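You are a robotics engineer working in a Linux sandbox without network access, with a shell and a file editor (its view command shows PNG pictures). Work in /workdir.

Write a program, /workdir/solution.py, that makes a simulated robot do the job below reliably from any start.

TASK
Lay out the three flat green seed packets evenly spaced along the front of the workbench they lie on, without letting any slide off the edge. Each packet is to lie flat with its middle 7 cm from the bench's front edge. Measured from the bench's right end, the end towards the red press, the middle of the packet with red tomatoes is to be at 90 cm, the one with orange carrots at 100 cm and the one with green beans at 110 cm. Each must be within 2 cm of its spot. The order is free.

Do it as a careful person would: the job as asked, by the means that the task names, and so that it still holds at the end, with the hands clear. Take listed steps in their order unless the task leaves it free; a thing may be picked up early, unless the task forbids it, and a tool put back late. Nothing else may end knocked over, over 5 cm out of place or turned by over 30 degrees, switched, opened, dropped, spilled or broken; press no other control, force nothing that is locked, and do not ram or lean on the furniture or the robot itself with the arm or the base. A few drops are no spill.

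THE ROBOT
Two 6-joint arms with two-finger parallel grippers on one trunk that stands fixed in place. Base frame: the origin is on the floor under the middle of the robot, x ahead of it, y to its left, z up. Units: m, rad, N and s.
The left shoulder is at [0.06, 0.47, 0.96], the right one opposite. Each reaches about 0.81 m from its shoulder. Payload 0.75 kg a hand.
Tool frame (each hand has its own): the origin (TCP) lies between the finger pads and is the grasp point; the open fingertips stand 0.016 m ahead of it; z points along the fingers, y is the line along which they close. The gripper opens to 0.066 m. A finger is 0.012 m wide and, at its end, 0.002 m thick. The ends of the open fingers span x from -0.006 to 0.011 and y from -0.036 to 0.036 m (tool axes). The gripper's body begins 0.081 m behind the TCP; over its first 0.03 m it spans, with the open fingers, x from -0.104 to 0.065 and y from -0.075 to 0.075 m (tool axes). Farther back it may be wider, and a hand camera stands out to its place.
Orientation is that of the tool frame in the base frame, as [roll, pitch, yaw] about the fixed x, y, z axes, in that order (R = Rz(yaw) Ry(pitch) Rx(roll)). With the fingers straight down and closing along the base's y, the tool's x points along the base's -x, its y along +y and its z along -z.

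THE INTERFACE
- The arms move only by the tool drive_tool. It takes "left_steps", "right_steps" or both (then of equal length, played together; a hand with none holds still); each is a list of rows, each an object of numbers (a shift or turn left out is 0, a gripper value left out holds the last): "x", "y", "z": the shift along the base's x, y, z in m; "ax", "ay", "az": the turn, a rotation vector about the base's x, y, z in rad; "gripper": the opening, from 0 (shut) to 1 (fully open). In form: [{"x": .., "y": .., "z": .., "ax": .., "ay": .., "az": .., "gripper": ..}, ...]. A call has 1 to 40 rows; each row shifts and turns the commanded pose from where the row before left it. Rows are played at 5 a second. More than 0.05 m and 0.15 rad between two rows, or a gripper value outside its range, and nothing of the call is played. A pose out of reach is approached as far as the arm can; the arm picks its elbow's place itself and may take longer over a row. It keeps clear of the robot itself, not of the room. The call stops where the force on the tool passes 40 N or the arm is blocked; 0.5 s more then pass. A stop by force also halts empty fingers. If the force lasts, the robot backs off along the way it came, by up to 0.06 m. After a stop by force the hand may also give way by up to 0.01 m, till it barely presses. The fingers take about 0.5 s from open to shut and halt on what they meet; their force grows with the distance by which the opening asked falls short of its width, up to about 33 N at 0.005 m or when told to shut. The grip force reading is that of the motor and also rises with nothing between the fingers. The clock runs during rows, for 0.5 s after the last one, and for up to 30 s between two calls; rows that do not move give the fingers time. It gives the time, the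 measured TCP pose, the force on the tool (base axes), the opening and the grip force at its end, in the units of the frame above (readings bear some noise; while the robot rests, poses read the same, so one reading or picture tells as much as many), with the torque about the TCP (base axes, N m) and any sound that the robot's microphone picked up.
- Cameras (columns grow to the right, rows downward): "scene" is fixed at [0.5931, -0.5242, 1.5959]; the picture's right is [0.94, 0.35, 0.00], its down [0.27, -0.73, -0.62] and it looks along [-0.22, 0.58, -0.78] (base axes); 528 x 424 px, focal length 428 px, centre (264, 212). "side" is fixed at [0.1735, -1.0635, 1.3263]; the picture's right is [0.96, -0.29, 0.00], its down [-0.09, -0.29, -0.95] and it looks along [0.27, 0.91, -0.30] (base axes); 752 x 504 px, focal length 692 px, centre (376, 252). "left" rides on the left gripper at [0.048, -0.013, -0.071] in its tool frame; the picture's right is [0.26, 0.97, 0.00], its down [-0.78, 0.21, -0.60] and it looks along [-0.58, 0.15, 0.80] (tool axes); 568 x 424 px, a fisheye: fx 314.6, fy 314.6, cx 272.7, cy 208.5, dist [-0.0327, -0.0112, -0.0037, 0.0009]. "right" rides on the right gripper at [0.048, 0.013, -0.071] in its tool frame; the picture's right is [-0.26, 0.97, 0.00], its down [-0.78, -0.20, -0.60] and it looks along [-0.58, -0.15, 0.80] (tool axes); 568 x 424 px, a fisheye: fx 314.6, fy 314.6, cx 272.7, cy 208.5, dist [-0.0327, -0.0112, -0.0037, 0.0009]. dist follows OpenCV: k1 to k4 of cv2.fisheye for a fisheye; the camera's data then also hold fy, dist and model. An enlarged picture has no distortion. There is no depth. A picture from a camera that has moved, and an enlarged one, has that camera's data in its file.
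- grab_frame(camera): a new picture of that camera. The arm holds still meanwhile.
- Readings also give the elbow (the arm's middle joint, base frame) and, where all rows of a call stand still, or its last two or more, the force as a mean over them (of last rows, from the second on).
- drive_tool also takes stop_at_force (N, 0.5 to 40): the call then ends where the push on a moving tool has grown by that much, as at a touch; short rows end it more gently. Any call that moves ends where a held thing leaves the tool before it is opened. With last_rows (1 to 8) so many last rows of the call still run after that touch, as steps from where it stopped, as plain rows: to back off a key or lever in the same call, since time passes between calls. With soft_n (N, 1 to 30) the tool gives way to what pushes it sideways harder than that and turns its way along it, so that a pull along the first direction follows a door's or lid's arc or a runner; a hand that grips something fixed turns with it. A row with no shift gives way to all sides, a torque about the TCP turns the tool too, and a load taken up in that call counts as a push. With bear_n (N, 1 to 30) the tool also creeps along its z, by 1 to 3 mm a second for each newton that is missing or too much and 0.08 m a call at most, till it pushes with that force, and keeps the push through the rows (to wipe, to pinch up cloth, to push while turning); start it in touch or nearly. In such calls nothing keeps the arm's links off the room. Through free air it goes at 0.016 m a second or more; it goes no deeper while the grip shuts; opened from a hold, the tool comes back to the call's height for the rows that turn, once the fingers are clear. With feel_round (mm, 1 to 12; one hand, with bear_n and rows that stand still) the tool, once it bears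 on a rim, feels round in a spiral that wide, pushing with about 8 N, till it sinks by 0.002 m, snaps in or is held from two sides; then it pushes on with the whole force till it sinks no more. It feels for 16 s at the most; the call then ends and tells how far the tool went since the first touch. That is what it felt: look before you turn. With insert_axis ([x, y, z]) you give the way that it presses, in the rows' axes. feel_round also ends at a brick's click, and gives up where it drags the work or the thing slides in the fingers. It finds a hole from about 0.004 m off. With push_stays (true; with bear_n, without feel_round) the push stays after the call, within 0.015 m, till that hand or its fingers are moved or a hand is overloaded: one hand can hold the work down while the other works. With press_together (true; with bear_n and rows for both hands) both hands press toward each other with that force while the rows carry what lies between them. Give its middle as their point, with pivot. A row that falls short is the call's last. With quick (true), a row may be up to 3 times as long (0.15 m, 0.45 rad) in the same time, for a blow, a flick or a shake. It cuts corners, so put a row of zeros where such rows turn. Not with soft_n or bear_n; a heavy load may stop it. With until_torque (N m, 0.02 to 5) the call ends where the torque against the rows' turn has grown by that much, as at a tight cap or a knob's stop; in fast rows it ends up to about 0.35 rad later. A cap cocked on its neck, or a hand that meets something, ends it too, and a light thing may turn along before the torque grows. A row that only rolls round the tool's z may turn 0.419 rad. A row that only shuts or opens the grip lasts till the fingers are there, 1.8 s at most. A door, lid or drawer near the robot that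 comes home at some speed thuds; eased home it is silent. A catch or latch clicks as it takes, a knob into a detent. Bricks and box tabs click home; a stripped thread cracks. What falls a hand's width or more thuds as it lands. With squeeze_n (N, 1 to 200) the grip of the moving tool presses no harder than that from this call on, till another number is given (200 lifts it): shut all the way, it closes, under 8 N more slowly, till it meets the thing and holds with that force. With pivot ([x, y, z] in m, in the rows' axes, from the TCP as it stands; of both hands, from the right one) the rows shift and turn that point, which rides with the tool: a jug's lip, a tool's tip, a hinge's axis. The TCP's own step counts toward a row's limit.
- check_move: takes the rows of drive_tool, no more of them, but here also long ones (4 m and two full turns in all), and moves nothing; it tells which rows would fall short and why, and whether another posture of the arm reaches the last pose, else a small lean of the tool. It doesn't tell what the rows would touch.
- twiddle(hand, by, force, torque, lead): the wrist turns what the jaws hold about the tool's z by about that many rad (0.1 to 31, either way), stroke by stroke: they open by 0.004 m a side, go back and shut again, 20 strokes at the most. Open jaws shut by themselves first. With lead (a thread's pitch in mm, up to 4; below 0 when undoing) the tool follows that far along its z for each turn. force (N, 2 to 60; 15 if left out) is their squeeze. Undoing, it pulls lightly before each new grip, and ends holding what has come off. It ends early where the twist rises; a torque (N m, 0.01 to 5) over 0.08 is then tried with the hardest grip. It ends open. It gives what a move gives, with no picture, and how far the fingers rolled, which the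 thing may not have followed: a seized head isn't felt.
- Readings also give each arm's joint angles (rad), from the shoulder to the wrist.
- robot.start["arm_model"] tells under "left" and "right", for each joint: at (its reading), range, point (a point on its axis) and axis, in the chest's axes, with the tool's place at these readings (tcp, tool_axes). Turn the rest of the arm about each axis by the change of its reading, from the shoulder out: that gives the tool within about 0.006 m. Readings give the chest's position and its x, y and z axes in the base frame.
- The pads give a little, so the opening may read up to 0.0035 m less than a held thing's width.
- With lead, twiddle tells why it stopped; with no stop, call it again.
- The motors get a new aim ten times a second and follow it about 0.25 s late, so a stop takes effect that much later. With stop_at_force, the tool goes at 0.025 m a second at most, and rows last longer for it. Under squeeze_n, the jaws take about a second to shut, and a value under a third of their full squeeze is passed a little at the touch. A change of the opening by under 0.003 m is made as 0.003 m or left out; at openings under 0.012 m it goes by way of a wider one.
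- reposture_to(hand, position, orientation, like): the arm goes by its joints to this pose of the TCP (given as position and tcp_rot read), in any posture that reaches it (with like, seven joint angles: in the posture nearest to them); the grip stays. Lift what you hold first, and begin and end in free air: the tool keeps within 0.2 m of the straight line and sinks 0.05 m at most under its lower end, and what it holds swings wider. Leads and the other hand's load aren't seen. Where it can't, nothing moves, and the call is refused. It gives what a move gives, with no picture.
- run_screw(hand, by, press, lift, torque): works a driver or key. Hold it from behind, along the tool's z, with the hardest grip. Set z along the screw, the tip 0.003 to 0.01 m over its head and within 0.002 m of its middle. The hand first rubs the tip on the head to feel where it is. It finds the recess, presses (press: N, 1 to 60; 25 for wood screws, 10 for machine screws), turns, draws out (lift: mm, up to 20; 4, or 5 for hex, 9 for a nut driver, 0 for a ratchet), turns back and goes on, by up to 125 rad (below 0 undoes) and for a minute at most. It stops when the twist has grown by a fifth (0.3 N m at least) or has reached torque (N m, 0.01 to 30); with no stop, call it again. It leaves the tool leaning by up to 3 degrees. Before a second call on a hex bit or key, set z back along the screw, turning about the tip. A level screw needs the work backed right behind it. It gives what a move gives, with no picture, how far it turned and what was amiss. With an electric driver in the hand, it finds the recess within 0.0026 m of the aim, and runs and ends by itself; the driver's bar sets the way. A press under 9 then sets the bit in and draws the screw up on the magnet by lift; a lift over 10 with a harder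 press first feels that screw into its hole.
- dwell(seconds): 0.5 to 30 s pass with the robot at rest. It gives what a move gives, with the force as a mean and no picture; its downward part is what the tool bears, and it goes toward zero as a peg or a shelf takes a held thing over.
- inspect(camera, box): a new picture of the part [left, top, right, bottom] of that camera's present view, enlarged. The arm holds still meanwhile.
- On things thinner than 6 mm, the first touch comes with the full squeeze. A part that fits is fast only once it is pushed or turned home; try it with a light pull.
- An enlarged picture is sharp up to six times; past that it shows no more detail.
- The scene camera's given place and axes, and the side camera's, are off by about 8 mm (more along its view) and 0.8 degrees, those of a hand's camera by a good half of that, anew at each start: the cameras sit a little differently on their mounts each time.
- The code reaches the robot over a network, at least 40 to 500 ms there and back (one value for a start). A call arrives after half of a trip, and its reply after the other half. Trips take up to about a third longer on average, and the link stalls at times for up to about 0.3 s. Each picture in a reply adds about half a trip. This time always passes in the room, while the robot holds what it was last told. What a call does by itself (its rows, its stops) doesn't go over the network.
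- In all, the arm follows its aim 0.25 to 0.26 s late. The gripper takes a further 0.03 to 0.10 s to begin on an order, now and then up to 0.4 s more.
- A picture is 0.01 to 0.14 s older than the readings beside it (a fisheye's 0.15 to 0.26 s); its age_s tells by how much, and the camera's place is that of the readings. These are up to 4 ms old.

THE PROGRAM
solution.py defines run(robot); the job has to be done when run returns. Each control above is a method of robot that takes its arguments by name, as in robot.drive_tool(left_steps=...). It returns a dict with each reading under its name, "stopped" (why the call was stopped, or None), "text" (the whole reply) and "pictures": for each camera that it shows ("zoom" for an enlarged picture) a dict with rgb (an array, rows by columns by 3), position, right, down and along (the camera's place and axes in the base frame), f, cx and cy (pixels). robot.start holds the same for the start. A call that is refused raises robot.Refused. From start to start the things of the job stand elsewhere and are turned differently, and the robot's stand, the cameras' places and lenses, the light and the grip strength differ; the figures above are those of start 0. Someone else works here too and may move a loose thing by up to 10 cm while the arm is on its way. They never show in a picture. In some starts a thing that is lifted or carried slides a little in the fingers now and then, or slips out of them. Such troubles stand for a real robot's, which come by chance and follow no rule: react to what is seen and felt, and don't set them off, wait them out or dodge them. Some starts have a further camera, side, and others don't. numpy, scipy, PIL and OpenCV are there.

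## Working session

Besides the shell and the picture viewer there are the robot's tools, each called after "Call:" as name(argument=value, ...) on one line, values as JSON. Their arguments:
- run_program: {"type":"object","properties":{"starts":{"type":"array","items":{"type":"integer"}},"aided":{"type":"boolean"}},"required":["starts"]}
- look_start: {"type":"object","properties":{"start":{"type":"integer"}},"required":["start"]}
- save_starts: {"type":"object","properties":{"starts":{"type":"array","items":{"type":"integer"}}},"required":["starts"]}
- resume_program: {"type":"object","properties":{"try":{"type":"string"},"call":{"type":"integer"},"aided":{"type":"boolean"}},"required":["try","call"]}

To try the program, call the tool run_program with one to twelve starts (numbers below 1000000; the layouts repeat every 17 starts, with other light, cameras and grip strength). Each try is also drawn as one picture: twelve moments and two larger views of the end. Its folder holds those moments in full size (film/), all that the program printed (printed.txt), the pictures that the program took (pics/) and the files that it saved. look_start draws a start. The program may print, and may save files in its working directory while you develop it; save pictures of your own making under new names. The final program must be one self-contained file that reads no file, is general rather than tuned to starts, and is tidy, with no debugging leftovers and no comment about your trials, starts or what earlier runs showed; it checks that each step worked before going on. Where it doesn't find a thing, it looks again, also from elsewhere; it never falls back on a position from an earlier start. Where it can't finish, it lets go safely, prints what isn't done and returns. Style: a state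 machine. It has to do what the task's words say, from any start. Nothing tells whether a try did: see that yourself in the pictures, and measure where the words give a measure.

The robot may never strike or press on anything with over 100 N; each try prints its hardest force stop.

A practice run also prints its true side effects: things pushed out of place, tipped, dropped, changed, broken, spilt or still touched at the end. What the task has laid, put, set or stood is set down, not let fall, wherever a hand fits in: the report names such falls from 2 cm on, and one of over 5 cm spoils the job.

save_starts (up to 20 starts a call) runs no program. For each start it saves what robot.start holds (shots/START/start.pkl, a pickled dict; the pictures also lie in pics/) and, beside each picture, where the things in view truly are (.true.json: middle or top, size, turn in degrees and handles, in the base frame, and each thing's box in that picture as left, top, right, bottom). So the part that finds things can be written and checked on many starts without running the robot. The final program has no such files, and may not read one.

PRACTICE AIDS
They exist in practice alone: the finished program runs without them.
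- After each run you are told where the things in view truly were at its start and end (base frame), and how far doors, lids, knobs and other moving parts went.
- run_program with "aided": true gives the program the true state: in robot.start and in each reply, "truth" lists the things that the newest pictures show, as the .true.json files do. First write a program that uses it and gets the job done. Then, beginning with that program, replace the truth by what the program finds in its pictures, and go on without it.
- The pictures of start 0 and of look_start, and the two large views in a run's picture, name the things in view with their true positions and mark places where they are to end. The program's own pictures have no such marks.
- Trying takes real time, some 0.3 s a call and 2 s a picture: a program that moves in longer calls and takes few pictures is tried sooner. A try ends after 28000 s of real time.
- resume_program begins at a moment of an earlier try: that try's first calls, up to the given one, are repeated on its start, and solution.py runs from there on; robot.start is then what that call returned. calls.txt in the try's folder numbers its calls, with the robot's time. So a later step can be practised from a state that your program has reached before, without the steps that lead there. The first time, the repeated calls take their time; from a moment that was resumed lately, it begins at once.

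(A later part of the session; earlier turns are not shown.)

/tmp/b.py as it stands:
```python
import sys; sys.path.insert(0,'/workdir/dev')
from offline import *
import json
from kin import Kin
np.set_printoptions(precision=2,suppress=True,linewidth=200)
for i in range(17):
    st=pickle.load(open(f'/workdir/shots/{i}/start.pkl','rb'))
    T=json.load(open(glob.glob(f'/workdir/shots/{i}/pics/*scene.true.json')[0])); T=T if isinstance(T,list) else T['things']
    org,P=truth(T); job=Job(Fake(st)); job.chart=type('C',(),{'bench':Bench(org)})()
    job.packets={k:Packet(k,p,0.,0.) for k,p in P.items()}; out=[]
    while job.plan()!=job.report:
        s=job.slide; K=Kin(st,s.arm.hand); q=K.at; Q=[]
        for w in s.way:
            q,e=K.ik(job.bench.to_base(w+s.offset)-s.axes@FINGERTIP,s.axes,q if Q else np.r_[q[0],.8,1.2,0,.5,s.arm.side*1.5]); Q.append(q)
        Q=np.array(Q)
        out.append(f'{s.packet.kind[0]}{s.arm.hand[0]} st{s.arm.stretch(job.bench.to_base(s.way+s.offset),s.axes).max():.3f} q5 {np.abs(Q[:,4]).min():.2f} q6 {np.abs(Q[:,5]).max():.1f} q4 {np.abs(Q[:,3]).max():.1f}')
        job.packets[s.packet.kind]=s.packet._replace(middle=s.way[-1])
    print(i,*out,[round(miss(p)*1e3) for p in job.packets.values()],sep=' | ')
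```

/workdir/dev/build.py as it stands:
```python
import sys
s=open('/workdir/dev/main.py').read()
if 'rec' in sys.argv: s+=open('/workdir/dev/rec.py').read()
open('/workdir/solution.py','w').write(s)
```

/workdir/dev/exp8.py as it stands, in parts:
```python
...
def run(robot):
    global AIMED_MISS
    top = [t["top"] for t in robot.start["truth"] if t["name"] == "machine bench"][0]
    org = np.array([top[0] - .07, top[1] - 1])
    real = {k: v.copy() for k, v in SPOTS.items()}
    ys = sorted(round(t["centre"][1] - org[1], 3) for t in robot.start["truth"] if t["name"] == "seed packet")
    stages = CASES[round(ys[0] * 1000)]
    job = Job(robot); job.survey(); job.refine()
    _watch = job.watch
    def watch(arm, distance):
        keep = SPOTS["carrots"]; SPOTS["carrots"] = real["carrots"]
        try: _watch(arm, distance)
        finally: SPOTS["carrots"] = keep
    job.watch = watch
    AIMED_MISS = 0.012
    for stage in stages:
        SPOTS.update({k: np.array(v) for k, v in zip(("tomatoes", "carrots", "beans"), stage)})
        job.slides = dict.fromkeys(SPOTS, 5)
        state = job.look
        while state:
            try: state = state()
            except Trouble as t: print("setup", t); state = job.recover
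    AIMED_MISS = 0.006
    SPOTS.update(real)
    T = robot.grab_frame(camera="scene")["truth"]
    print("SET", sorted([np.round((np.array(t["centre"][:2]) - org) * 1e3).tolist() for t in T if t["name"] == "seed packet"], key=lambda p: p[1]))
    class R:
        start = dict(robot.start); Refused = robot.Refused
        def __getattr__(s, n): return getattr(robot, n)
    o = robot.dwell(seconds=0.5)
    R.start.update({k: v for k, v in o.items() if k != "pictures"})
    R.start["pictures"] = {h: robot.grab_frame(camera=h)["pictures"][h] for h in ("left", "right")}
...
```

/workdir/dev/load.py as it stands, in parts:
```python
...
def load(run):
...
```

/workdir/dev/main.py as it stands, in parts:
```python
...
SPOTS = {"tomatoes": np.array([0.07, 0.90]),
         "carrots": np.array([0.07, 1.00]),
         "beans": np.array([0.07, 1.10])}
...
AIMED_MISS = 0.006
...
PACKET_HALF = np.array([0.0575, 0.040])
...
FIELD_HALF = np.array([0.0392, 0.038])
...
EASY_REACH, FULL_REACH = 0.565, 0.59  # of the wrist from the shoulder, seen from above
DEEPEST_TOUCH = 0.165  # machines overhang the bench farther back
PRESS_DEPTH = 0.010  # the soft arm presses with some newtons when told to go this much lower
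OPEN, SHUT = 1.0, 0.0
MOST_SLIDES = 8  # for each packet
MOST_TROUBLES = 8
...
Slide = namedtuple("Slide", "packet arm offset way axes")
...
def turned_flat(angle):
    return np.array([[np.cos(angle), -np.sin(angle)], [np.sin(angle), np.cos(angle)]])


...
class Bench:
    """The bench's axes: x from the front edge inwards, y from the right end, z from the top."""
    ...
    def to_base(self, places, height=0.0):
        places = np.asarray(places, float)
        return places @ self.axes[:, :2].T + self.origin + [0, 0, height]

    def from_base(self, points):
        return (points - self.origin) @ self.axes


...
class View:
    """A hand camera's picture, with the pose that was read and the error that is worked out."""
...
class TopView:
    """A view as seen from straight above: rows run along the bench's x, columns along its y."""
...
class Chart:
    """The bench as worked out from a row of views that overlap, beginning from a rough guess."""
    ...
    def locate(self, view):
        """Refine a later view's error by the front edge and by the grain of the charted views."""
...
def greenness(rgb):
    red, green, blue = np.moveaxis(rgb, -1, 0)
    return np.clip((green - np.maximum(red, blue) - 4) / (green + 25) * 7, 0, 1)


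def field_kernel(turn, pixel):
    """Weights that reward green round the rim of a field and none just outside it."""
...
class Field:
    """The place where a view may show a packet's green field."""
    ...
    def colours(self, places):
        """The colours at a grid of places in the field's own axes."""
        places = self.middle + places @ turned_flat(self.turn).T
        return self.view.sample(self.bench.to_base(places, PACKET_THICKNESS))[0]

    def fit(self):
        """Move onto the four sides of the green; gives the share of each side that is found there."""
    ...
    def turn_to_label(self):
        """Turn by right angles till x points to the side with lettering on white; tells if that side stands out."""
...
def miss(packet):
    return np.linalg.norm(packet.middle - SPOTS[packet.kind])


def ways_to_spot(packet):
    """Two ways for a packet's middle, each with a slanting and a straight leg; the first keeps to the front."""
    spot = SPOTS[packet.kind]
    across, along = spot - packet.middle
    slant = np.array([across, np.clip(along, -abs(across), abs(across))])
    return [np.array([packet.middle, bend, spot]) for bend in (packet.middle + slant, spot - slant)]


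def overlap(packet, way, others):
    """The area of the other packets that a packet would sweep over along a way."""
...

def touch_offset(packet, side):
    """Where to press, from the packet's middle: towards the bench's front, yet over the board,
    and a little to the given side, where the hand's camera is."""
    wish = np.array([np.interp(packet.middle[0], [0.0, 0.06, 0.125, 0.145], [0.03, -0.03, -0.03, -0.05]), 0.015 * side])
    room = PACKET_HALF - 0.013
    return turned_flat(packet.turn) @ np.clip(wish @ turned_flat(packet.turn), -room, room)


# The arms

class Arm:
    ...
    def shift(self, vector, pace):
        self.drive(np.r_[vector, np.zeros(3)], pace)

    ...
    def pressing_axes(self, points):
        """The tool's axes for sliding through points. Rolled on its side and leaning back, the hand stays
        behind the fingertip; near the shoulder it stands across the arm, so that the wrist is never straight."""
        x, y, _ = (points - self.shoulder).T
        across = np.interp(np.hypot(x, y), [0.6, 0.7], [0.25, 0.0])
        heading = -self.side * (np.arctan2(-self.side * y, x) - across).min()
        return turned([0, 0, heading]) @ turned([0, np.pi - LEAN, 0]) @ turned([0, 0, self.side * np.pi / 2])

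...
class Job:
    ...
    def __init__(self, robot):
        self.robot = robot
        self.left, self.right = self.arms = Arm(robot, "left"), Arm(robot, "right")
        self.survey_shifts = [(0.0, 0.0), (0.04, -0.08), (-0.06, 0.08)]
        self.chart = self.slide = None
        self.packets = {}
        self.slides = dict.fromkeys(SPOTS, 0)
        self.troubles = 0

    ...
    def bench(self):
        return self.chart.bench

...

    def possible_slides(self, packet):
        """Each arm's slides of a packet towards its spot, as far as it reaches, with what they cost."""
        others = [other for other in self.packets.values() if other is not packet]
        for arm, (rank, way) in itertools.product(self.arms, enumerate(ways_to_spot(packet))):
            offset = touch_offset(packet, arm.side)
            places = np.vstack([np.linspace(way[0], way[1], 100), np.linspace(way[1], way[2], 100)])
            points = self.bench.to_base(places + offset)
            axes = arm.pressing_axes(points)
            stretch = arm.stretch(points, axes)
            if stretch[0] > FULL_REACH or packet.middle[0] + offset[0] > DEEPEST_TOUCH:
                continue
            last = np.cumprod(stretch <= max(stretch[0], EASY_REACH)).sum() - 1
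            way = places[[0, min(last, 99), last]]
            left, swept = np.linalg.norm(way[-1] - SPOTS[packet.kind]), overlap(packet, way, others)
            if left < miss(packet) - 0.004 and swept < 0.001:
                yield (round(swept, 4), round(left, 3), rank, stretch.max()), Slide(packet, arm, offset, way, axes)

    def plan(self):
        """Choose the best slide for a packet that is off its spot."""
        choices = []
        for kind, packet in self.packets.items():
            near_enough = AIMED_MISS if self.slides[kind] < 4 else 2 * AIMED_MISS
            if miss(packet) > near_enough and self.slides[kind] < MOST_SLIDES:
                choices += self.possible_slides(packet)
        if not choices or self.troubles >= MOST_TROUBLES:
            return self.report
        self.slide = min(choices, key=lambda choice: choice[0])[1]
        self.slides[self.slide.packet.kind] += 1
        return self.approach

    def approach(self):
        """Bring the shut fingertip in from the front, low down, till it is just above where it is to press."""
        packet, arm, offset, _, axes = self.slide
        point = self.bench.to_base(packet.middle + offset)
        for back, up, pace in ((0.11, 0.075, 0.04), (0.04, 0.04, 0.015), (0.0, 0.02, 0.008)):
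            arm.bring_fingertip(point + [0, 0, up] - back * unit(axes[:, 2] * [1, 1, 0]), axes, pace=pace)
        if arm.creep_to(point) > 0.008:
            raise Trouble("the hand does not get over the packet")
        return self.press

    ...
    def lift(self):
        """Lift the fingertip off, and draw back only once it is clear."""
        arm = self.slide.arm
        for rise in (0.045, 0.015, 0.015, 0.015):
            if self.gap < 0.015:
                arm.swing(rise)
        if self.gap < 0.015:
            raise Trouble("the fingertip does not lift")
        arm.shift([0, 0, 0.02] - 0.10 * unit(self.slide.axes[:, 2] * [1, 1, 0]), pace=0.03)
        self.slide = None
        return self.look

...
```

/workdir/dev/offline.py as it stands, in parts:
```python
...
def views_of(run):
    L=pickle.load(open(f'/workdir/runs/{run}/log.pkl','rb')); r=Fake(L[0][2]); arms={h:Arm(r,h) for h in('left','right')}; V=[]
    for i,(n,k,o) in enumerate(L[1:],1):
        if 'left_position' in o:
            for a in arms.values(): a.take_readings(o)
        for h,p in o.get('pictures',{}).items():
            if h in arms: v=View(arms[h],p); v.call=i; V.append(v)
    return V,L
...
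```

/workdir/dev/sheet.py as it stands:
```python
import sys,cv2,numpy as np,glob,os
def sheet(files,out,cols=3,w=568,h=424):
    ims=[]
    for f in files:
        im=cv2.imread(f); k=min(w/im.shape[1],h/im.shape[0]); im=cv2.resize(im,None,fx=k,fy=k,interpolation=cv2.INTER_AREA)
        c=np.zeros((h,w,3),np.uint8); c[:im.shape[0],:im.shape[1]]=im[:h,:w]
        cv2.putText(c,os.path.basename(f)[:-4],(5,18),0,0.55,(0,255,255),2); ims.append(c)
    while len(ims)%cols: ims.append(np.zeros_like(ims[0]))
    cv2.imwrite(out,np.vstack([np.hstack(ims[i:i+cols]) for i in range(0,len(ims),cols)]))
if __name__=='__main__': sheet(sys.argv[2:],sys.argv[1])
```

View /tmp/s2.png

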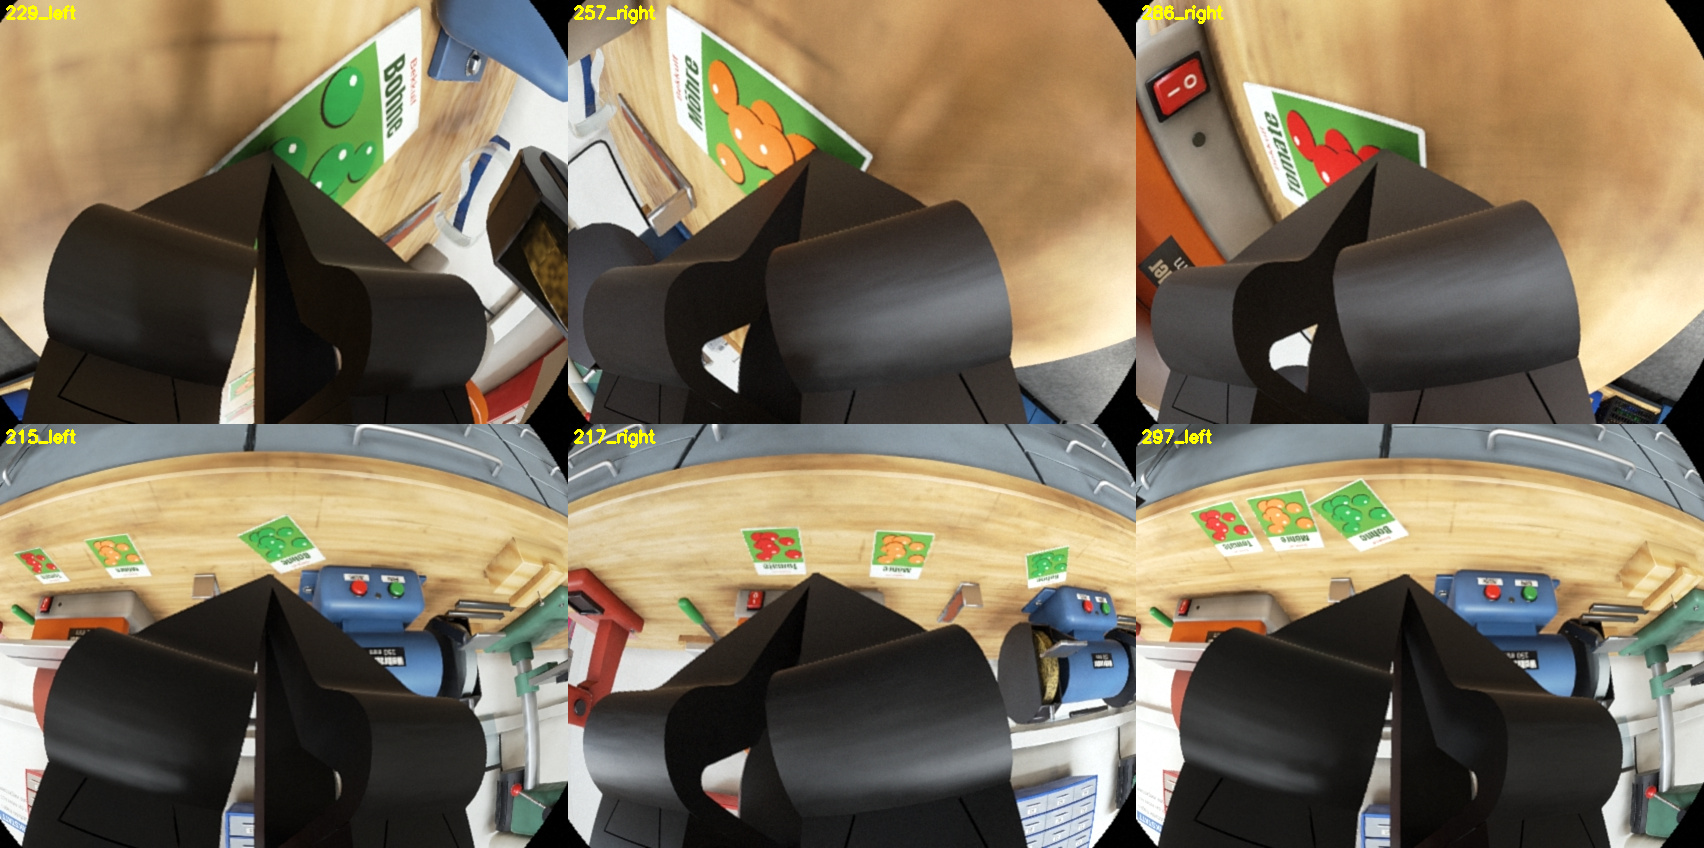

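```bash
cd /workdir && python3 - <<'E'
p='/workdir/dev/main.py'; s=open(p).read()
def rep(a,b):
    global s
    assert s.count(a)==1,a
    s=s.replace(a,b)
def between(a,b,new):
    global s
    i=s.index(a); j=s.index(b,i); s=s[:i]+new+s[j:]
between('DEEPEST_TOUCH =','PRESS_DEPTH','''NEAREST_TOUCH = 0.035  # from the front edge; pressed beyond the edge, a packet tips off
OPEN_DEPTH = 0.10  # machines overhang the bench farther back
DEEPEST_TOUCH = 0.165
INSETS = (0.014, 0.022, 0.008)  # least distances of the fingertip from a packet's rim, tried in turn
''')
between('def touch_offset','# The arms','''def touch_offset(packet, side, inset):
    """Where to press, from the packet's middle: towards the bench's front, yet over the board,
    and a little to the given side, where the hand's camera is."""
    depth = np.clip(packet.middle[0] - 0.03, NEAREST_TOUCH, OPEN_DEPTH)
    wish = np.array([depth - packet.middle[0], 0.015 * side])
    axes, room = turned_flat(packet.turn), PACKET_HALF - inset
    return axes @ np.clip(wish @ axes, -room, room)


''')
rep("        self.slides = dict.fromkeys(SPOTS, 0)\n","        self.begun_at = {kind: [] for kind in SPOTS}  # where a packet lay before each of its slides\n")
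between('    def possible_slides','    def approach','''    def possible_slides(self, packet):
        """Each arm's slides of a packet towards its spot, as far as it safely reaches, with what they cost."""
        others = [other for other in self.packets.values() if other is not packet]
        in_vain = sum(np.linalg.norm(place - packet.middle) < 0.003 for place in self.begun_at[packet.kind])
        for arm, (rank, way) in itertools.product(self.arms, enumerate(ways_to_spot(packet))):
            offset = touch_offset(packet, arm.side, INSETS[in_vain % len(INSETS)])
            places = np.vstack([np.linspace(way[0], way[1], 100), np.linspace(way[1], way[2], 100)])
            points, depths = self.bench.to_base(places + offset), places[:, 0] + offset[0]
            axes = arm.pressing_axes(points)
            stretch = arm.stretch(points, axes)
            if stretch[0] > FULL_REACH or depths[0] > DEEPEST_TOUCH:
                continue
            safe = (stretch <= max(stretch[0], EASY_REACH)) & (depths > min(depths[0], NEAREST_TOUCH) - 0.002)
            last = np.cumprod(safe).sum() - 1
            way = places[[0, min(last, 99), last]]
            left, swept = np.linalg.norm(way[-1] - SPOTS[packet.kind]), overlap(packet, way, others)
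            if left < miss(packet) - 0.004 and swept < 0.001:
                yield (round(swept, 4), rank, round(left, 3), stretch.max()), Slide(packet, arm, offset, way, axes)

    def plan(self):
        """Choose the best slide for a packet that is off its spot."""
        choices = []
        for kind, packet in self.packets.items():
            slides = len(self.begun_at[kind])
            if slides < MOST_SLIDES and miss(packet) > (AIMED_MISS if slides < 4 else 2 * AIMED_MISS):
                choices += self.possible_slides(packet)
        if not choices or self.troubles >= MOST_TROUBLES:
            return self.report
        _, self.slide = min(choices, key=lambda choice: choice[0])
        self.begun_at[self.slide.packet.kind].append(self.slide.packet.middle)
        return self.approach

''')
rep('''        """Lift the fingertip off, and draw back only once it is clear."""
        arm = self.slide.arm
''','''        """Come out from under the machines, lift the fingertip off, and draw back only once it is clear."""
        arm = self.slide.arm
        under = self.bench.from_base(arm.fingertip)[0] - OPEN_DEPTH
        if under > 0.003:
            arm.shift(-under * self.bench.axes[:, 0], pace=0.01)
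''')
open(p,'w').write(s)
p='/workdir/dev/exp8.py'; s=open(p).read()
s=s.replace("global AIMED_MISS","global AIMED_MISS, OPEN_DEPTH, EASY_REACH, touch_offset\n    keep = OPEN_DEPTH, EASY_REACH, touch_offset")
s=s.replace("    for stage in stages:\n","    OPEN_DEPTH, EASY_REACH = 1, .585\n    for dx, stage in stages:\n        touch_offset = lambda p, side, inset: np.array([max(dx, .03 - p.middle[0]), 0.])\n")
s=s.replace("job.slides = dict.fromkeys(SPOTS, 5)","job.begun_at = {k: [np.zeros(2)] * 5 for k in SPOTS}")
s=s.replace("    AIMED_MISS = 0.006\n","    AIMED_MISS = 0.006; OPEN_DEPTH, EASY_REACH, touch_offset = keep\n")
s=s.replace("keep = SPOTS[\"carrots\"];","kept = SPOTS[\"carrots\"];").replace("SPOTS[\"carrots\"] = keep","SPOTS[\"carrots\"] = kept")
s=s[:s.index("CASES = ")]+'''CASES = {682: [(-.03, [(.13, .70), (.12, .87), (.11, 1.18)]), (-.047, [(.19, .70), (.19, .87), (.158, 1.18)])],
         680: [(.025, [(.015, .58), (.02, .80), (.02, 1.36)])]}
'''
open(p,'w').write(s)
E
python3 /tmp/b.py | cut -c1-200 | sed -n '4,7p;11p;14p'; python3 dev/build.py rec && cat dev/exp8.py >> solution.py
```

```text
3 | bl st0.509 q5 0.32 q6 0.6 q4 0.8 | cr st0.536 q5 0.40 q6 1.1 q4 0.5 | tr st0.510 q5 0.27 q6 0.4 q4 1.0 | [0, 0, 0]
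4 | bl st0.478 q5 0.27 q6 0.5 q4 1.0 | cr st0.505 q5 0.31 q6 0.6 q4 0.8 | tr st0.472 q5 0.25 q6 0.1 q4 1.3 | [0, 0, 0]
5 | bl st0.493 q5 0.28 q6 0.5 q4 0.9 | cr st0.564 q5 0.38 q6 0.9 q4 0.5 | cl st0.534 q5 0.45 q6 1.3 q4 0.2 | tr st0.534 q5 0.28 q6 0.5 q4 0.9 | [0, 0, 0]
6 | bl st0.422 q5 0.26 q6 0.2 q4 1.2 | cl st0.521 q5 0.37 q6 0.7 q4 0.6 | tr st0.526 q5 0.26 q6 0.4 q4 1.1 | [0, 0, 0]
10 | bl st0.512 q5 0.31 q6 0.6 q4 0.8 | cr st0.537 q5 0.38 q6 0.9 q4 0.5 | tr st0.487 q5 0.32 q6 0.7 q4 0.7 | [0, 0, 0]
13 | bl st0.511 q5 0.38 q6 0.8 q4 0.8 | cr st0.543 q5 0.37 q6 0.7 q4 0.6 | tr st0.503 q5 0.30 q6 0.5 q4 1.0 | [0, 0, 0]
```

Call:
run_program(starts=[7,5], aided=true)

```text
start 7: the program ran to its end; ended at 488 s after 357 calls; force stops 0; side effects: none; picture: runs/016_start7/film.png
truly, at the start (base frame, m): seed packet middle [0.58, -0.167, 0.861], turned -90.0 degrees; machine bench top [0.55, -0.02, 0.86], turned -90.0 degrees; seed packet middle [0.554, -0.338, 0.861], turned -90.0 degrees; seed packet middle [0.557, 0.212, 0.861], turned -90.0 degrees; wire wheel shield middle [0.617, 0.15, 1.105], turned to -0.0 degrees (shut 0.0, open 80.0); bench grinder stop button middle [0.648, 0.27, 0.91], slid to -0.0 (shut 0.0, open 0.003); wire wheel middle [0.73, 0.15, 1.01], turned to 0.0 degrees (shut 0.0, open 360.0); bench grinder start button middle [0.648, 0.33, 0.91], slid to -0.0 (shut 0.0, open 0.003)
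truly, at the end (base frame, m): seed packet middle [0.549, -0.021, 0.861], turned -89.0 degrees; machine bench top [0.55, -0.02, 0.86], turned -90.0 degrees; seed packet middle [0.548, -0.12, 0.861], turned -86.0 degrees; seed packet middle [0.55, 0.076, 0.861], turned -90.0 degrees; wire wheel shield middle [0.617, 0.15, 1.105], turned to -0.0 degrees (shut 0.0, open 80.0); bench grinder stop button middle [0.648, 0.27, 0.91], slid to -0.0 (shut 0.0, open 0.003); wire wheel middle [0.73, 0.15, 1.01], turned to 0.0 degrees (shut 0.0, open 360.0); bench grinder start button middle [0.648, 0.33, 0.91], slid to -0.0 (shut 0.0, open 0.003); grinding wheel shield middle [0.662, 0.45, 1.159], turned to 80.0 degrees (shut 0.0, open 80.0)
truly, parts that move: wire wheel shield turns from 0 (shut) to 80 (open) degrees: -0 at the start, -0 to -0 on the way, -0 at the end; bench grinder stop button slides from 0 (shut) to 3 (open) mm: -0 at the start, -0 to -0 on the way, -0 at the end; wire wheel turns from 0 (shut) to 360 (open) degrees: 0 at the start, 0 to 0 on the way, 0 at the end; bench grinder start button slides from 0 (shut) to 3 (open) mm: -0 at the start, -0 to -0 on the way, -0 at the end; grinding wheel shield turns from 0 (shut) to 80 (open) degrees: 80 at the start, 80 to 80 on the way, 80 at the end; grinding wheel turns from 0 (shut) to 360 (open) degrees: 0 at the start, 0 to 0 on the way, 0 at the end; nail slides from 0 (shut) to 23 (open) mm: 0 at the start, 0 to 0 on the way, 0 at the end; sanding disc turns from 0 (shut) to 360 (open) degrees: 0 at the start, 0 to 0 on the way, 0 at the end
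setup the packet with tomatoes no longer lies where it was seen
Done: the packet with tomatoes is seen 5 mm from its spot.
Done: the packet with carrots is seen 3 mm from its spot.
Done: the packet with beans is seen 3 mm from its spot.
Done: the packet with tomatoes is seen 3 mm from its spot.
Done: the packet with carrots is seen 3 mm from its spot.
Done: the packet with beans is seen 15 mm from its spot.
SET [[192.0, 699.0], [191.0, 865.0], [142.0, 1174.0]]
Done: the packet with tomatoes is seen 3 mm from its spot.
Done: the packet with carrots is seen 2 mm from its spot.
Done: the packet with beans is seen 2 mm from its spot.

start 5: the program ran to its end; ended at 408 s after 265 calls; force stops 0; side effects: none; picture: runs/016_start5/film.png
truly, at the start (base frame, m): seed packet middle [0.589, -0.108, 0.861], turned -90.0 degrees; machine bench top [0.6, 0.03, 0.86], turned -90.0 degrees; seed packet middle [0.583, -0.29, 0.861], turned -90.0 degrees; seed packet middle [0.585, 0.295, 0.861], turned -90.0 degrees; wire wheel shield middle [0.667, 0.2, 1.105], turned to -0.0 degrees (shut 0.0, open 80.0); pressed bearing middle [0.66, -0.85, 0.91], slid to 0.0 (shut 0.0, open 0.011); bearing housing middle [0.66, -0.85, 0.882], turned -90.0 degrees; arbor press ram middle [0.74, -0.69, 1.096], slid to -0.0 (shut 0.0, open 0.067); bench grinder stop button middle [0.698, 0.32, 0.91], slid to -0.0 (shut 0.0, open 0.003); bench grinder start button middle [0.698, 0.38, 0.91], slid to -0.0 (shut 0.0, open 0.003)
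truly, at the end (base frame, m): seed packet middle [0.601, 0.031, 0.861], turned -91.0 degrees; machine bench top [0.6, 0.03, 0.86], turned -90.0 degrees; seed packet middle [0.6, -0.071, 0.861], turned -92.0 degrees; seed packet middle [0.602, 0.124, 0.861], turned -89.0 degrees; wire wheel shield middle [0.667, 0.2, 1.105], turned to -0.0 degrees (shut 0.0, open 80.0); bench grinder stop button middle [0.698, 0.32, 0.91], slid to -0.0 (shut 0.0, open 0.003); wire wheel middle [0.78, 0.2, 1.01], turned to 0.0 degrees (shut 0.0, open 360.0); bench grinder start button middle [0.698, 0.38, 0.91], slid to -0.0 (shut 0.0, open 0.003); sanding disc middle [0.83, -0.19, 1.05], turned to 0.0 degrees (shut 0.0, open 360.0); grinding wheel shield middle [0.712, 0.5, 1.159], turned to 80.0 degrees (shut 0.0, open 80.0)
truly, parts that move: wire wheel shield turns from 0 (shut) to 80 (open) degrees: -0 at the start, -0 to -0 on the way, -0 at the end; pressed bearing slides from 0 (shut) to 11 (open) mm: 0 at the start, 0 to 0 on the way, 0 at the end; arbor press ram slides from 0 (shut) to 67 (open) mm: -0 at the start, -0 to -0 on the way, -0 at the end; bench grinder stop button slides from 0 (shut) to 3 (open) mm: -0 at the start, -0 to -0 on the way, -0 at the end; bench grinder start button slides from 0 (shut) to 3 (open) mm: -0 at the start, -0 to -0 on the way, -0 at the end; grinding wheel shield turns from 0 (shut) to 80 (open) degrees: 80 at the start, 80 to 80 on the way, 80 at the end; nail slides from 0 (shut) to 23 (open) mm: 0 at the start, 0 to 0 on the way, 0 at the end; grinding wheel turns from 0 (shut) to 360 (open) degrees: 0 at the start, 0 to 0 on the way, 0 at the end
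Done: the packet with tomatoes is seen 5 mm from its spot.
Done: the packet with carrots is seen 3 mm from its spot.
Done: the packet with beans is seen 6 mm from its spot.
SET [[15.0, 575.0], [21.0, 796.0], [18.0, 1366.0]]
Done: the packet with tomatoes is seen 1 mm from its spot.
Done: the packet with carrots is seen 3 mm from its spot.
Done: the packet with beans is seen 4 mm from its spot.
```

```bash
cd /workdir; for s in 7 5; do cut -c1-150 runs/016_start$s/trace.txt | grep -v ^lift; done; P=runs/016_start7/pics; ls $P/*.png | xargs -n1 basename | sed -n 16,50p | tr '\n' ' '
```

```text
survey calls 1-18 35s [  484.8 -1022.    862.7] yaw 0.0011 th 0.0443
refine calls 19-24 23s [  481.7 -1021.2   861.9] yaw 0.0022 th 0.0352
look calls 25-28 16s beans [ 143. 1176.] -1 carrots [191.4 867.7] 0 tomatoes [192.9 700.1] 1
plan calls 29-28 0s beans left off [-43.  15.] way [ 143.  1176.    76.6 1109.6   76.6 1109.6]
approach calls 29-31 10s tip [  99.3 1189.9   17.5] up 7 maxF 17
press calls 32-39 11s tip [  99.8 1191.4    1.7] up 23 maxF 20
confirm calls 40-40 1s  peek [1.  0.  0.9 0.1] [ 5.8 -2.9]
drag calls 41-42 7s tip [  33.6 1124.3    1. ] up 23 maxF 18
look calls 46-49 9s beans [  70.3 1105.7] -1 carrots [191.5 867.3] -0 tomatoes [192.2 700.1] 1
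plan calls 50-49 0s carrots right off [-43.5 -15.1] way [191.5 867.3  77.4 981.5  77.4 981.5]
approach calls 50-55 14s tip [147.1 850.9  11.9] up -2 maxF 19
press calls 56-63 12s tip [147.3 851.3   2. ] up 20 maxF 20
confirm calls 64-64 1s  peek [1.  0.1 0.1 1. ] [6.5 1.1]
drag calls 65-71 14s tip [ 31.  967.6   1.4] up 20 maxF 20
look calls 75-78 8s beans [  70.3 1105.9] -1 carrots [ 75.2 986.4] 1 tomatoes [192.3 700.3] 2
plan calls 79-78 0s carrots right off [-30. -15.] way [  75.2  986.4   70.   991.6   70.  1000. ]
approach calls 79-81 9s tip [ 46.3 970.3  21.6] up 6 maxF 17
press calls 82-89 9s tip [ 47.  969.9   1.6] up 18 maxF 18
confirm calls 90-90 1s  peek [1.  0.  0.2 1. ] [7.2 0.7]
drag calls 91-93 5s tip [ 41.3 983.    1.4] up 18 maxF 19
look calls 97-100 8s beans [  70.3 1106. ] -1 carrots [  69.6 1001.8] 2 tomatoes [192.3 700. ] 1
plan calls 101-100 0s tomatoes right off [-43.3 -14.2] way [192.3 700.   77.4 814.9  77.4 814.9]
approach calls 101-104 8s tip [150.2 686.7  18.1] up 6 maxF 16
press calls 105-111 8s tip [150.8 683.7   2.3] up 18 maxF 20
confirm calls 112-112 1s  peek [0.7 0.2 0.  1. ] [ 5.3 -2.2]
drag calls 113-116 10s tip [ 36.2 799.3   1.7] up 18 maxF 16
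look calls 119-122 8s beans [  70.3 1106. ] -1 carrots [  69.1 1001.5] 1 tomatoes [ 70.5 818.7] 3
plan calls 123-122 0s tomatoes right off [-30. -15.] way [ 70.5 818.7  70.  819.2  70.  900. ]
approach calls 123-125 8s tip [ 41.5 802.5  19.4] up 7 maxF 14
press calls 126-133 9s tip [ 42.7 800.    1.3] up 21 maxF 14
confirm calls 134-134 1s  peek [0.8 0.2 0.  1. ] [ 6.8 -1.5]
drag calls 135-140 11s tip [ 41.8 885.1   1.3] up 21 maxF 18
look calls 144-147 8s beans [  70.3 1106. ] -1 carrots [  69.2 1001.6] 1 tomatoes [ 68.  902.3] 4
plan calls 148-147 0s beans left off [-30.  15.] way [  70.3 1106.    70.  1105.8   70.  1100. ]
approach calls 148-150 9s tip [  40.3 1122.    20.1] up 8 maxF 17
press calls 151-158 10s tip [  42.8 1122.3    1.2] up 21 maxF 18
confirm calls 159-159 1s  peek [1.  0.1 0.6 0.1] [ 5.1 -3.9]
drag calls 160-162 4s tip [  44.  1117.1    1.1] up 21 maxF 19
look calls 166-169 9s beans [  70.5 1097.9] -0 carrots [  69.5 1001.5] 1 tomatoes [ 68.3 902.4] 4
plan calls 170-169 0s 
report calls 170-169 0s 
survey calls 1-18 34s [ 548.  -966.2  859.3] yaw 0.0133 th 0.0391
refine calls 19-24 22s [ 545.  -966.9  858.8] yaw 0.0122 th 0.0366
look calls 25-28 13s beans [  17.7 1369. ] -1 carrots [ 20.7 798. ] 0
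search calls 29-32 8s beans [  18.  1369.3] -1 carrots [ 20.7 798. ] 0 tomatoes [ 15.1 576.6] 0
plan calls 33-32 0s beans left off [17. 15.] way [  18.  1369.3   70.  1317.3   70.  1100. ]
approach calls 33-35 8s tip [  35.4 1383.4   19.4] up 5 maxF 14
press calls 36-43 11s tip [  36.  1384.8   -0.6] up 17 maxF 14
confirm calls 44-44 1s  peek [0.2 1.  1.  0. ] [-0.8  0.6]
drag calls 45-51 18s tip [  89.2 1115.3   -0.6] up 17 maxF 24
look calls 56-59 9s beans [  72.3 1096.2] 1 carrots [ 20.8 797.9] 0
search calls 60-63 8s beans [  72.3 1096.2] 1 carrots [ 20.8 797.9] 0 tomatoes [ 14.7 576.6] 1
plan calls 64-63 0s carrots right off [ 14.2 -15. ] way [ 20.8 797.9  70.  847.1  70.  924.3]
approach calls 64-66 8s tip [ 35.1 783.9  19.5] up 3 maxF 18
press calls 67-73 9s tip [ 36.3 782.5   3.3] up 15 maxF 18
confirm calls 74-74 1s  peek [0.1 0.9 0.  1. ] [-1.9  8. ]
drag calls 75-78 10s tip [ 86.6 908.9   3.2] up 15 maxF 28
look calls 82-85 10s beans [  72.2 1096. ] 1 carrots [ 71.1 927.6] -1
search calls 86-89 9s beans [  72.2 1096. ] 1 carrots [ 71.1 927.6] -1 tomatoes [ 15.  576.6] 1
plan calls 90-89 0s carrots left off [-30.  15.] way [  71.1  927.6   70.   928.7   70.  1000. ]
approach calls 90-92 10s tip [ 41.4 941.4  19.7] up 1 maxF 32
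press calls 93-100 12s tip [ 42.1 942.8   0.1] up 13 maxF 32
confirm calls 101-101 1s  peek [1.  0.1 0.6 0.2] [-1.1  0.3]
drag calls 102-104 8s tip [  40.3 1013.8   -0.2] up 13 maxF 27
look calls 108-111 12s beans [  72.5 1096. ] 1 carrots [  71.3 1003. ] -1
search calls 112-115 10s beans [  72.5 1096. ] 1 carrots [  71.3 1003. ] -1 tomatoes [ 15.3 576.6] 1
plan calls 116-115 0s tomatoes right off [ 19.7 -15. ] way [ 15.3 576.6  70.  631.3  70.  867.4]
approach calls 116-118 9s tip [ 35.2 562.2  19.5] up 5 maxF 15
press calls 119-125 9s tip [ 36.4 560.8   3.4] up 17 maxF 18
confirm calls 126-126 1s  peek [0.1 1.  0.4 1. ] [0.4 6.9]
drag calls 127-133 18s tip [ 92.2 851.6   3.3] up 17 maxF 29
look calls 137-140 9s beans [  72.6 1095.9] 1 carrots [  71.2 1002.7] -1 tomatoes [ 71.3 871.7] -2
plan calls 141-140 0s tomatoes right off [-30. -15.] way [ 71.3 871.7  70.  872.9  70.  900. ]
approach calls 141-143 9s tip [ 41.7 858.3  18.5] up -1 maxF 19
press calls 144-150 10s tip [ 42.5 856.7   3.3] up 12 maxF 19
confirm calls 151-151 1s  peek [1.  0.1 0.  1. ] [-1.7  7.3]
drag calls 152-154 7s tip [ 41.8 884.8   3.1] up 12 maxF 22
look calls 158-161 9s beans [  72.3 1096.2] 1 carrots [  70.9 1003. ] -1 tomatoes [ 70.4 901.2] -2
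plan calls 162-161 0s 
report calls 162-161 0s 
029_left.png 032_left.png 034_right.png 049_right.png 053_left.png 056_right.png 070_right.png 080_left.png 083_right.png 085_left.png 087_right.png 101_left.png 111_left.png 113_right.png 115_left.png 118_right.png 132_right.png 140_left.png 142_right.png 144_left.png 146_right.png 159_right.png 165_left.png 168_right.png 180_left.png 189_left.png 191_right.png 204_right.png 212_left.png 214_right.png 215_scene.png 217_left.png 218_right.png 220_left.png 222_right.png 
```

```bash
cd /workdir && P=runs/016_start7/pics; python3 dev/sheet.py /tmp/s2.png $P/034_right.png $P/049_right.png $P/056_right.png $P/070_right.png $P/083_right.png $P/087_right.png
```

```text
(no output)
```

View /tmp/s2.png

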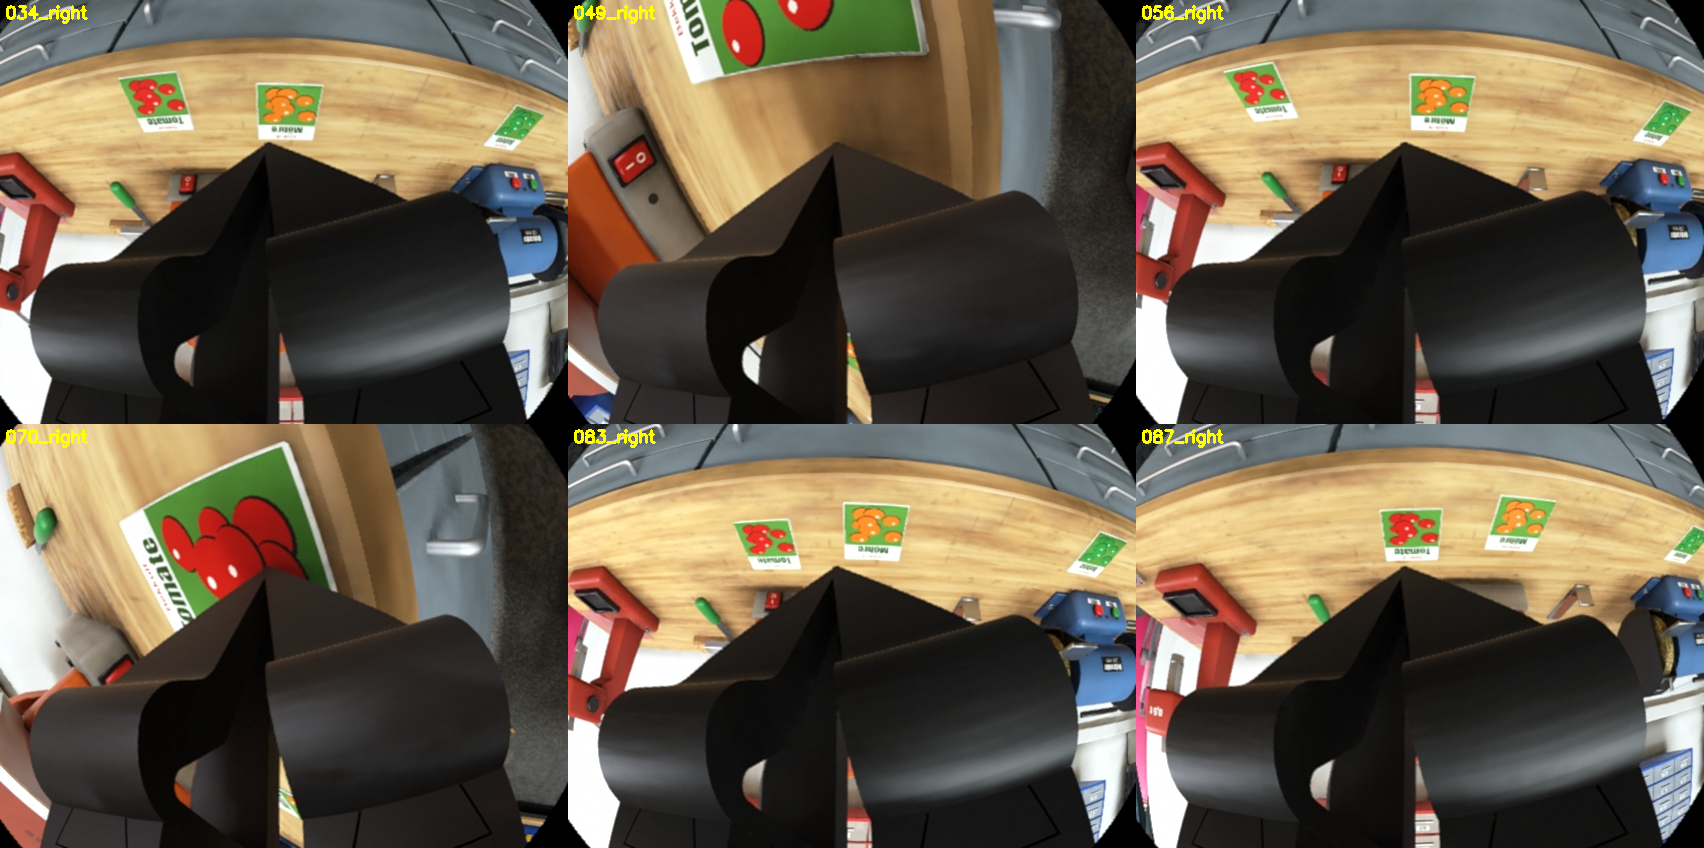

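```bash
cd /workdir && cat > /tmp/d.py <<'E'
import sys,re,json; sys.path.insert(0,'/workdir/dev')
from offline import *
np.set_printoptions(precision=2,suppress=True,linewidth=200)
V,L=views_of('016_start7')
c=Chart([v for v in V if v.call<=18],Bench([.5,0,.86]))
for v in V:
    if v.call>18: v.error=v.effects@v.arm.flaws
c=Chart([v for v in V if v.call<=24],c.bench)
ref=[v for v in V if v.call in(26,28) and v.arm.hand=='right'][0]
for n in ('056','083','087','113','142'):
    j=json.load(open(f'/workdir/runs/016_start7/pics/{n}_right.json')); j['rgb']=cv2.imread(f'/workdir/runs/016_start7/pics/{n}_right.png')[...,::-1]
    v=View(ref.arm,j); v.error=ref.effects@ref.arm.flaws; c.locate(v)
    top = TopView(v, c.bench, (-0.10, 0.36), 0.002, 0.5)
    green, turns = greenness(top.rgb), np.radians(np.arange(-40, 50, 10))
    scores = [cv2.filter2D(green, -1, field_kernel(turn, top.pixel)) for turn in turns]
    best, best_turn = np.max(scores, 0), turns[np.argmax(scores, 0)]
    while best.max()>.2:
        b=best.max(); row, column = np.unravel_index(best.argmax(), best.shape)
        cv2.circle(best, (int(column), int(row)), round(0.06 / top.pixel), 0, -1)
        f = Field(v, c.bench, top.places(np.array([row, column])), best_turn[row, column]); sh=f.fit(); ok=f.turn_to_label()
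        print(n,f.kind(),round(float(b),2),f.middle,sh,np.array(f.scores),ok)
E
python3 /tmp/d.py
```

```text
056 carrots 0.7 [0.08 0.85] [0.83 1.   0.78 1.  ] [12.44  1.97  0.49  1.5 ] True
056 tomatoes 0.7 [0.05 0.61] [0.61 1.   0.78 1.  ] [8.01 1.38 0.55 1.29] True
056 beans 0.65 [0.06 1.23] [0.94 0.39 0.61 1.  ] [4.94 1.11 0.   1.76] True
056 carrots 0.32 [0.33 0.49] [0.   0.22 1.   0.  ] [1.84 0.99 0.81 1.3 ] False
056 carrots 0.21 [0.08 0.79] [0.06 0.11 0.56 0.  ] [0.83 1.98 0.66 1.73] False
056 carrots 0.2 [0.05 0.54] [0.06 0.06 0.56 0.  ] [0.45 1.27 0.53 1.25] False
083 carrots 0.69 [0.08 0.85] [0.67 1.   0.78 1.  ] [10.35  1.87  0.39  1.55] True
083 tomatoes 0.67 [0.11 0.7 ] [0.33 1.   0.72 1.  ] [10.25  1.37  0.49  0.97] True
083 beans 0.64 [0.06 1.23] [1.   0.33 0.56 1.  ] [5.01 0.85 0.   1.48] True
083 carrots 0.32 [0.33 0.49] [0.   0.17 1.   0.  ] [1.97 0.76 0.65 1.26] False
083 carrots 0.21 [0.11 0.64] [0.06 0.06 0.61 0.  ] [0.69 1.21 0.44 1.7 ] False
083 carrots 0.21 [0.08 0.79] [0.06 0.11 0.56 0.  ] [0.79 2.05 0.7  2.78] False
087 carrots 0.73 [0.08 0.85] [0.61 1.   0.78 1.  ] [8.25 1.93 0.45 1.49] True
087 tomatoes 0.67 [0.11 0.7 ] [0.44 1.   0.78 1.  ] [12.55  1.34  0.53  0.9 ] True
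087 carrots 0.32 [0.33 0.49] [0.   0.17 0.94 0.  ] [0.98 0.76 1.05 1.27] False
087 carrots 0.21 [0.08 0.79] [0.06 0.11 0.56 0.  ] [0.85 2.11 0.82 2.5 ] False
087 carrots 0.21 [0.11 0.64] [0.06 0.11 0.67 0.  ] [0.66 0.96 0.47 1.74] False
113 beans 0.87 [0.09 1.18] [1. 1. 1. 1.] [6.48 1.15 0.47 1.94] True
113 carrots 0.68 [0.08 0.85] [0.56 1.   0.78 1.  ] [10.51  1.86  0.43  1.39] True
113 tomatoes 0.65 [0.11 0.7 ] [0.33 1.   0.78 1.  ] [11.27  1.31  0.69  0.93] True
113 carrots 0.32 [0.33 0.49] [0.   0.17 1.   0.  ] [1.67 0.63 0.69 1.18] False
113 carrots 0.22 [0.11 0.64] [0.06 0.06 0.56 0.  ] [0.69 1.21 0.39 1.64] False
113 carrots 0.21 [0.08 0.79] [0.06 0.11 0.56 0.  ] [0.8  1.61 0.69 2.64] False
142 beans 0.87 [0.09 1.18] [0.94 1.   1.   1.  ] [5.12 1.12 0.52 1.62] True
142 carrots 0.7 [0.11 0.87] [0.72 1.   0.78 1.  ] [10.24  1.53  0.53  1.34] True
142 tomatoes 0.64 [0.11 0.7 ] [0.61 1.   0.72 1.  ] [8.78 1.14 0.54 0.82] True
142 carrots 0.32 [0.33 0.49] [0.   0.17 1.   0.  ] [1.78 0.78 0.68 1.09] False
```

```bash
cd /workdir && nproc && cat > dev/margins.py <<'E'
import sys,re,json; sys.path.insert(0,'/workdir/dev')
from offline import *
from multiprocessing import Pool
def one(run):
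    V,L=views_of(run); out=[]
    try:
        c=Chart([v for v in V if v.call<=18],Bench([.5,0,.86]))
        for v in V:
            if v.call>18: v.error=v.effects@v.arm.flaws
        c=Chart([v for v in V if v.call<=24],c.bench)
    except Trouble as e: print(run,e); return out
    for v in V:
        if v.call<=24 or v.read.place[2]<1.08: continue
        v.error=v.effects@v.arm.flaws; c.locate(v)
        top = TopView(v, c.bench, (-0.10, 0.36), 0.002, 0.5)
        green, turns = greenness(top.rgb), np.radians(np.arange(-40, 50, 10))
        scores = [cv2.filter2D(green, -1, field_kernel(turn, top.pixel)) for turn in turns]
        best, best_turn = np.max(scores, 0), turns[np.argmax(scores, 0)]
        while best.max()>.28:
            b=best.max(); row, column = np.unravel_index(best.argmax(), best.shape)
            cv2.circle(best, (int(column), int(row)), round(0.06 / top.pixel), 0, -1)
            f = Field(v, c.bench, top.places(np.array([row, column])), best_turn[row, column]); sh=f.fit()
            band = np.stack(np.meshgrid(np.linspace(0.044, 0.056, 7), np.linspace(-0.028, 0.028, 57), indexing="ij"), -1)
            let=[];blu=[]
            for q in range(4):
                blue = cv2.GaussianBlur(f.colours(band @ turned_flat(q * np.pi / 2).T)[..., 2], (0, 0), 0.7)
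                let.append(np.percentile(np.abs(np.diff(blue, axis=1)), 65)); blu.append(np.percentile(blue,75))
            grid = np.stack(np.meshgrid(*np.linspace(-0.8, 0.8, 25) * FIELD_HALF[:, None]), -1)
            hue, saturation, value = np.moveaxis(cv2.cvtColor(f.colours(grid) / 255, cv2.COLOR_RGB2HSV), -1, 0)
            hue = (hue[(saturation > 0.25) & (value > 0.15)] + 60) % 360 - 60; warm=hue[hue<55]
            out.append(dict(run=run,call=v.call,kind=f.kind(),score=float(b),mid=f.middle,turn=f.turn,sh=sh,let=np.array(let),blu=np.array(blu),dy=f.middle[1]-top.eye[1],warm=len(warm)/max(1,len(hue)),hue=np.median(warm) if len(warm) else np.nan))
    return out
if __name__=='__main__':
    old=pickle.load(open('/tmp/margins.pkl','rb')) if os.path.exists('/tmp/margins.pkl') else {}
    runs=[os.path.basename(r) for r in sys.argv[1:] if os.path.exists(r+'/log.pkl')]
    todo=[r for r in runs if r not in old]
    with Pool(4) as p: old.update(zip(todo,p.map(one,todo)))
    pickle.dump(old,open('/tmp/margins.pkl','wb'))
    np.set_printoptions(precision=2,suppress=True,linewidth=200)
    for r in runs:
        R=old[r]; good=[d for d in R if d['sh'].mean()>.5 and abs(d['dy'])<.24 and abs(d['turn'])<.3]; bad=[d for d in R if d['mid'][0]>.22 or not .5<d['mid'][1]<1.4]
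        if not good: print(r,'none'); continue
        f=lambda k:[d for d in good if d['kind']==k]
        print(r,len(good),'score %.2f shmin %.2f shmean %.2f let %.1f ratio %.2f blu+ %.0f'%(min(d['score'] for d in good),min(d['sh'].min() for d in good),min(d['sh'].mean() for d in good),min(d['let'][0] for d in good),min(d['let'][0]/(1.5*d['let'][1:].max()+1.5) for d in good),min(d['blu'][0]-d['blu'][1:].max() for d in good)),
              'hueT %.0f hueC %.0f warm %.2f warmB %.2f'%(max(d['hue'] for d in f('tomatoes')),min(d['hue'] for d in f('carrots')),min(d['warm'] for d in f('tomatoes')+f('carrots')),max(d['warm'] for d in f('beans'))),'| false',len(bad),'%.2f'%max([d['sh'].mean() for d in bad]+[0]))
E
OMP_NUM_THREADS=1 python3 dev/margins.py runs/009_* runs/013_* runs/014_* runs/015_start2 runs/016_*
```

```text
2
009_start1 14 score 0.68 shmin 0.56 shmean 0.83 let 5.8 ratio 1.45 blu+ 11 hueT 6 hueC 30 warm 0.67 warmB 0.00 | false 4 0.29
009_start10 14 score 0.75 shmin 0.78 shmean 0.92 let 10.7 ratio 2.53 blu+ 4 hueT 5 hueC 29 warm 0.64 warmB 0.00 | false 4 0.29
009_start13 45 score 0.66 shmin 0.72 shmean 0.89 let 6.7 ratio 1.51 blu+ 8 hueT 8 hueC 29 warm 0.64 warmB 0.00 | false 12 0.29
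009_start5 14 score 0.70 shmin 0.72 shmean 0.89 let 5.8 ratio 1.32 blu+ 12 hueT 6 hueC 29 warm 0.66 warmB 0.00 | false 4 0.29
013_start0 16 score 0.67 shmin 0.50 shmean 0.85 let 8.2 ratio 1.83 blu+ -1 hueT 3 hueC 32 warm 0.63 warmB 0.00 | false 4 0.31
013_start13 14 score 0.69 shmin 0.72 shmean 0.90 let 7.3 ratio 1.63 blu+ 10 hueT 6 hueC 30 warm 0.67 warmB 0.00 | false 4 0.29
013_start22 14 score 0.71 shmin 0.72 shmean 0.89 let 5.8 ratio 1.22 blu+ 6 hueT 7 hueC 32 warm 0.67 warmB 0.00 | false 4 0.29
013_start3 18 score 0.67 shmin 0.72 shmean 0.88 let 9.5 ratio 2.29 blu+ 24 hueT 5 hueC 30 warm 0.68 warmB 0.00 | false 5 0.24
014_start22 18 score 0.69 shmin 0.72 shmean 0.89 let 5.2 ratio 1.12 blu+ 9 hueT 7 hueC 32 warm 0.65 warmB 0.00 | false 5 0.31
014_start3 14 score 0.70 shmin 0.67 shmean 0.86 let 11.3 ratio 2.58 blu+ 25 hueT 5 hueC 29 warm 0.68 warmB 0.00 | false 4 0.31
014_start30 14 score 0.69 shmin 0.72 shmean 0.88 let 6.2 ratio 1.53 blu+ 9 hueT 6 hueC 30 warm 0.67 warmB 0.00 | false 4 0.31Traceback (most recent call last):
  File "/workdir/dev/margins.py", line 45, in <module>
    'hueT %.0f hueC %.0f warm %.2f warmB %.2f'%(max(d['hue'] for d in f('tomatoes')),min(d['hue'] for d in f('carrots')),min(d['warm'] for d in f('tomatoes')+f('carrots')),max(d['warm'] for d in f('beans'))),'| false',len(bad),'%.2f'%max([d['sh'].mean() for d in bad]+[0]))
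                                                                                                                                                                            ~~~^^^^^^^^^^^^^^^^^^^^^^^^^^^^^^^
ValueError: max() iterable argument is empty
```

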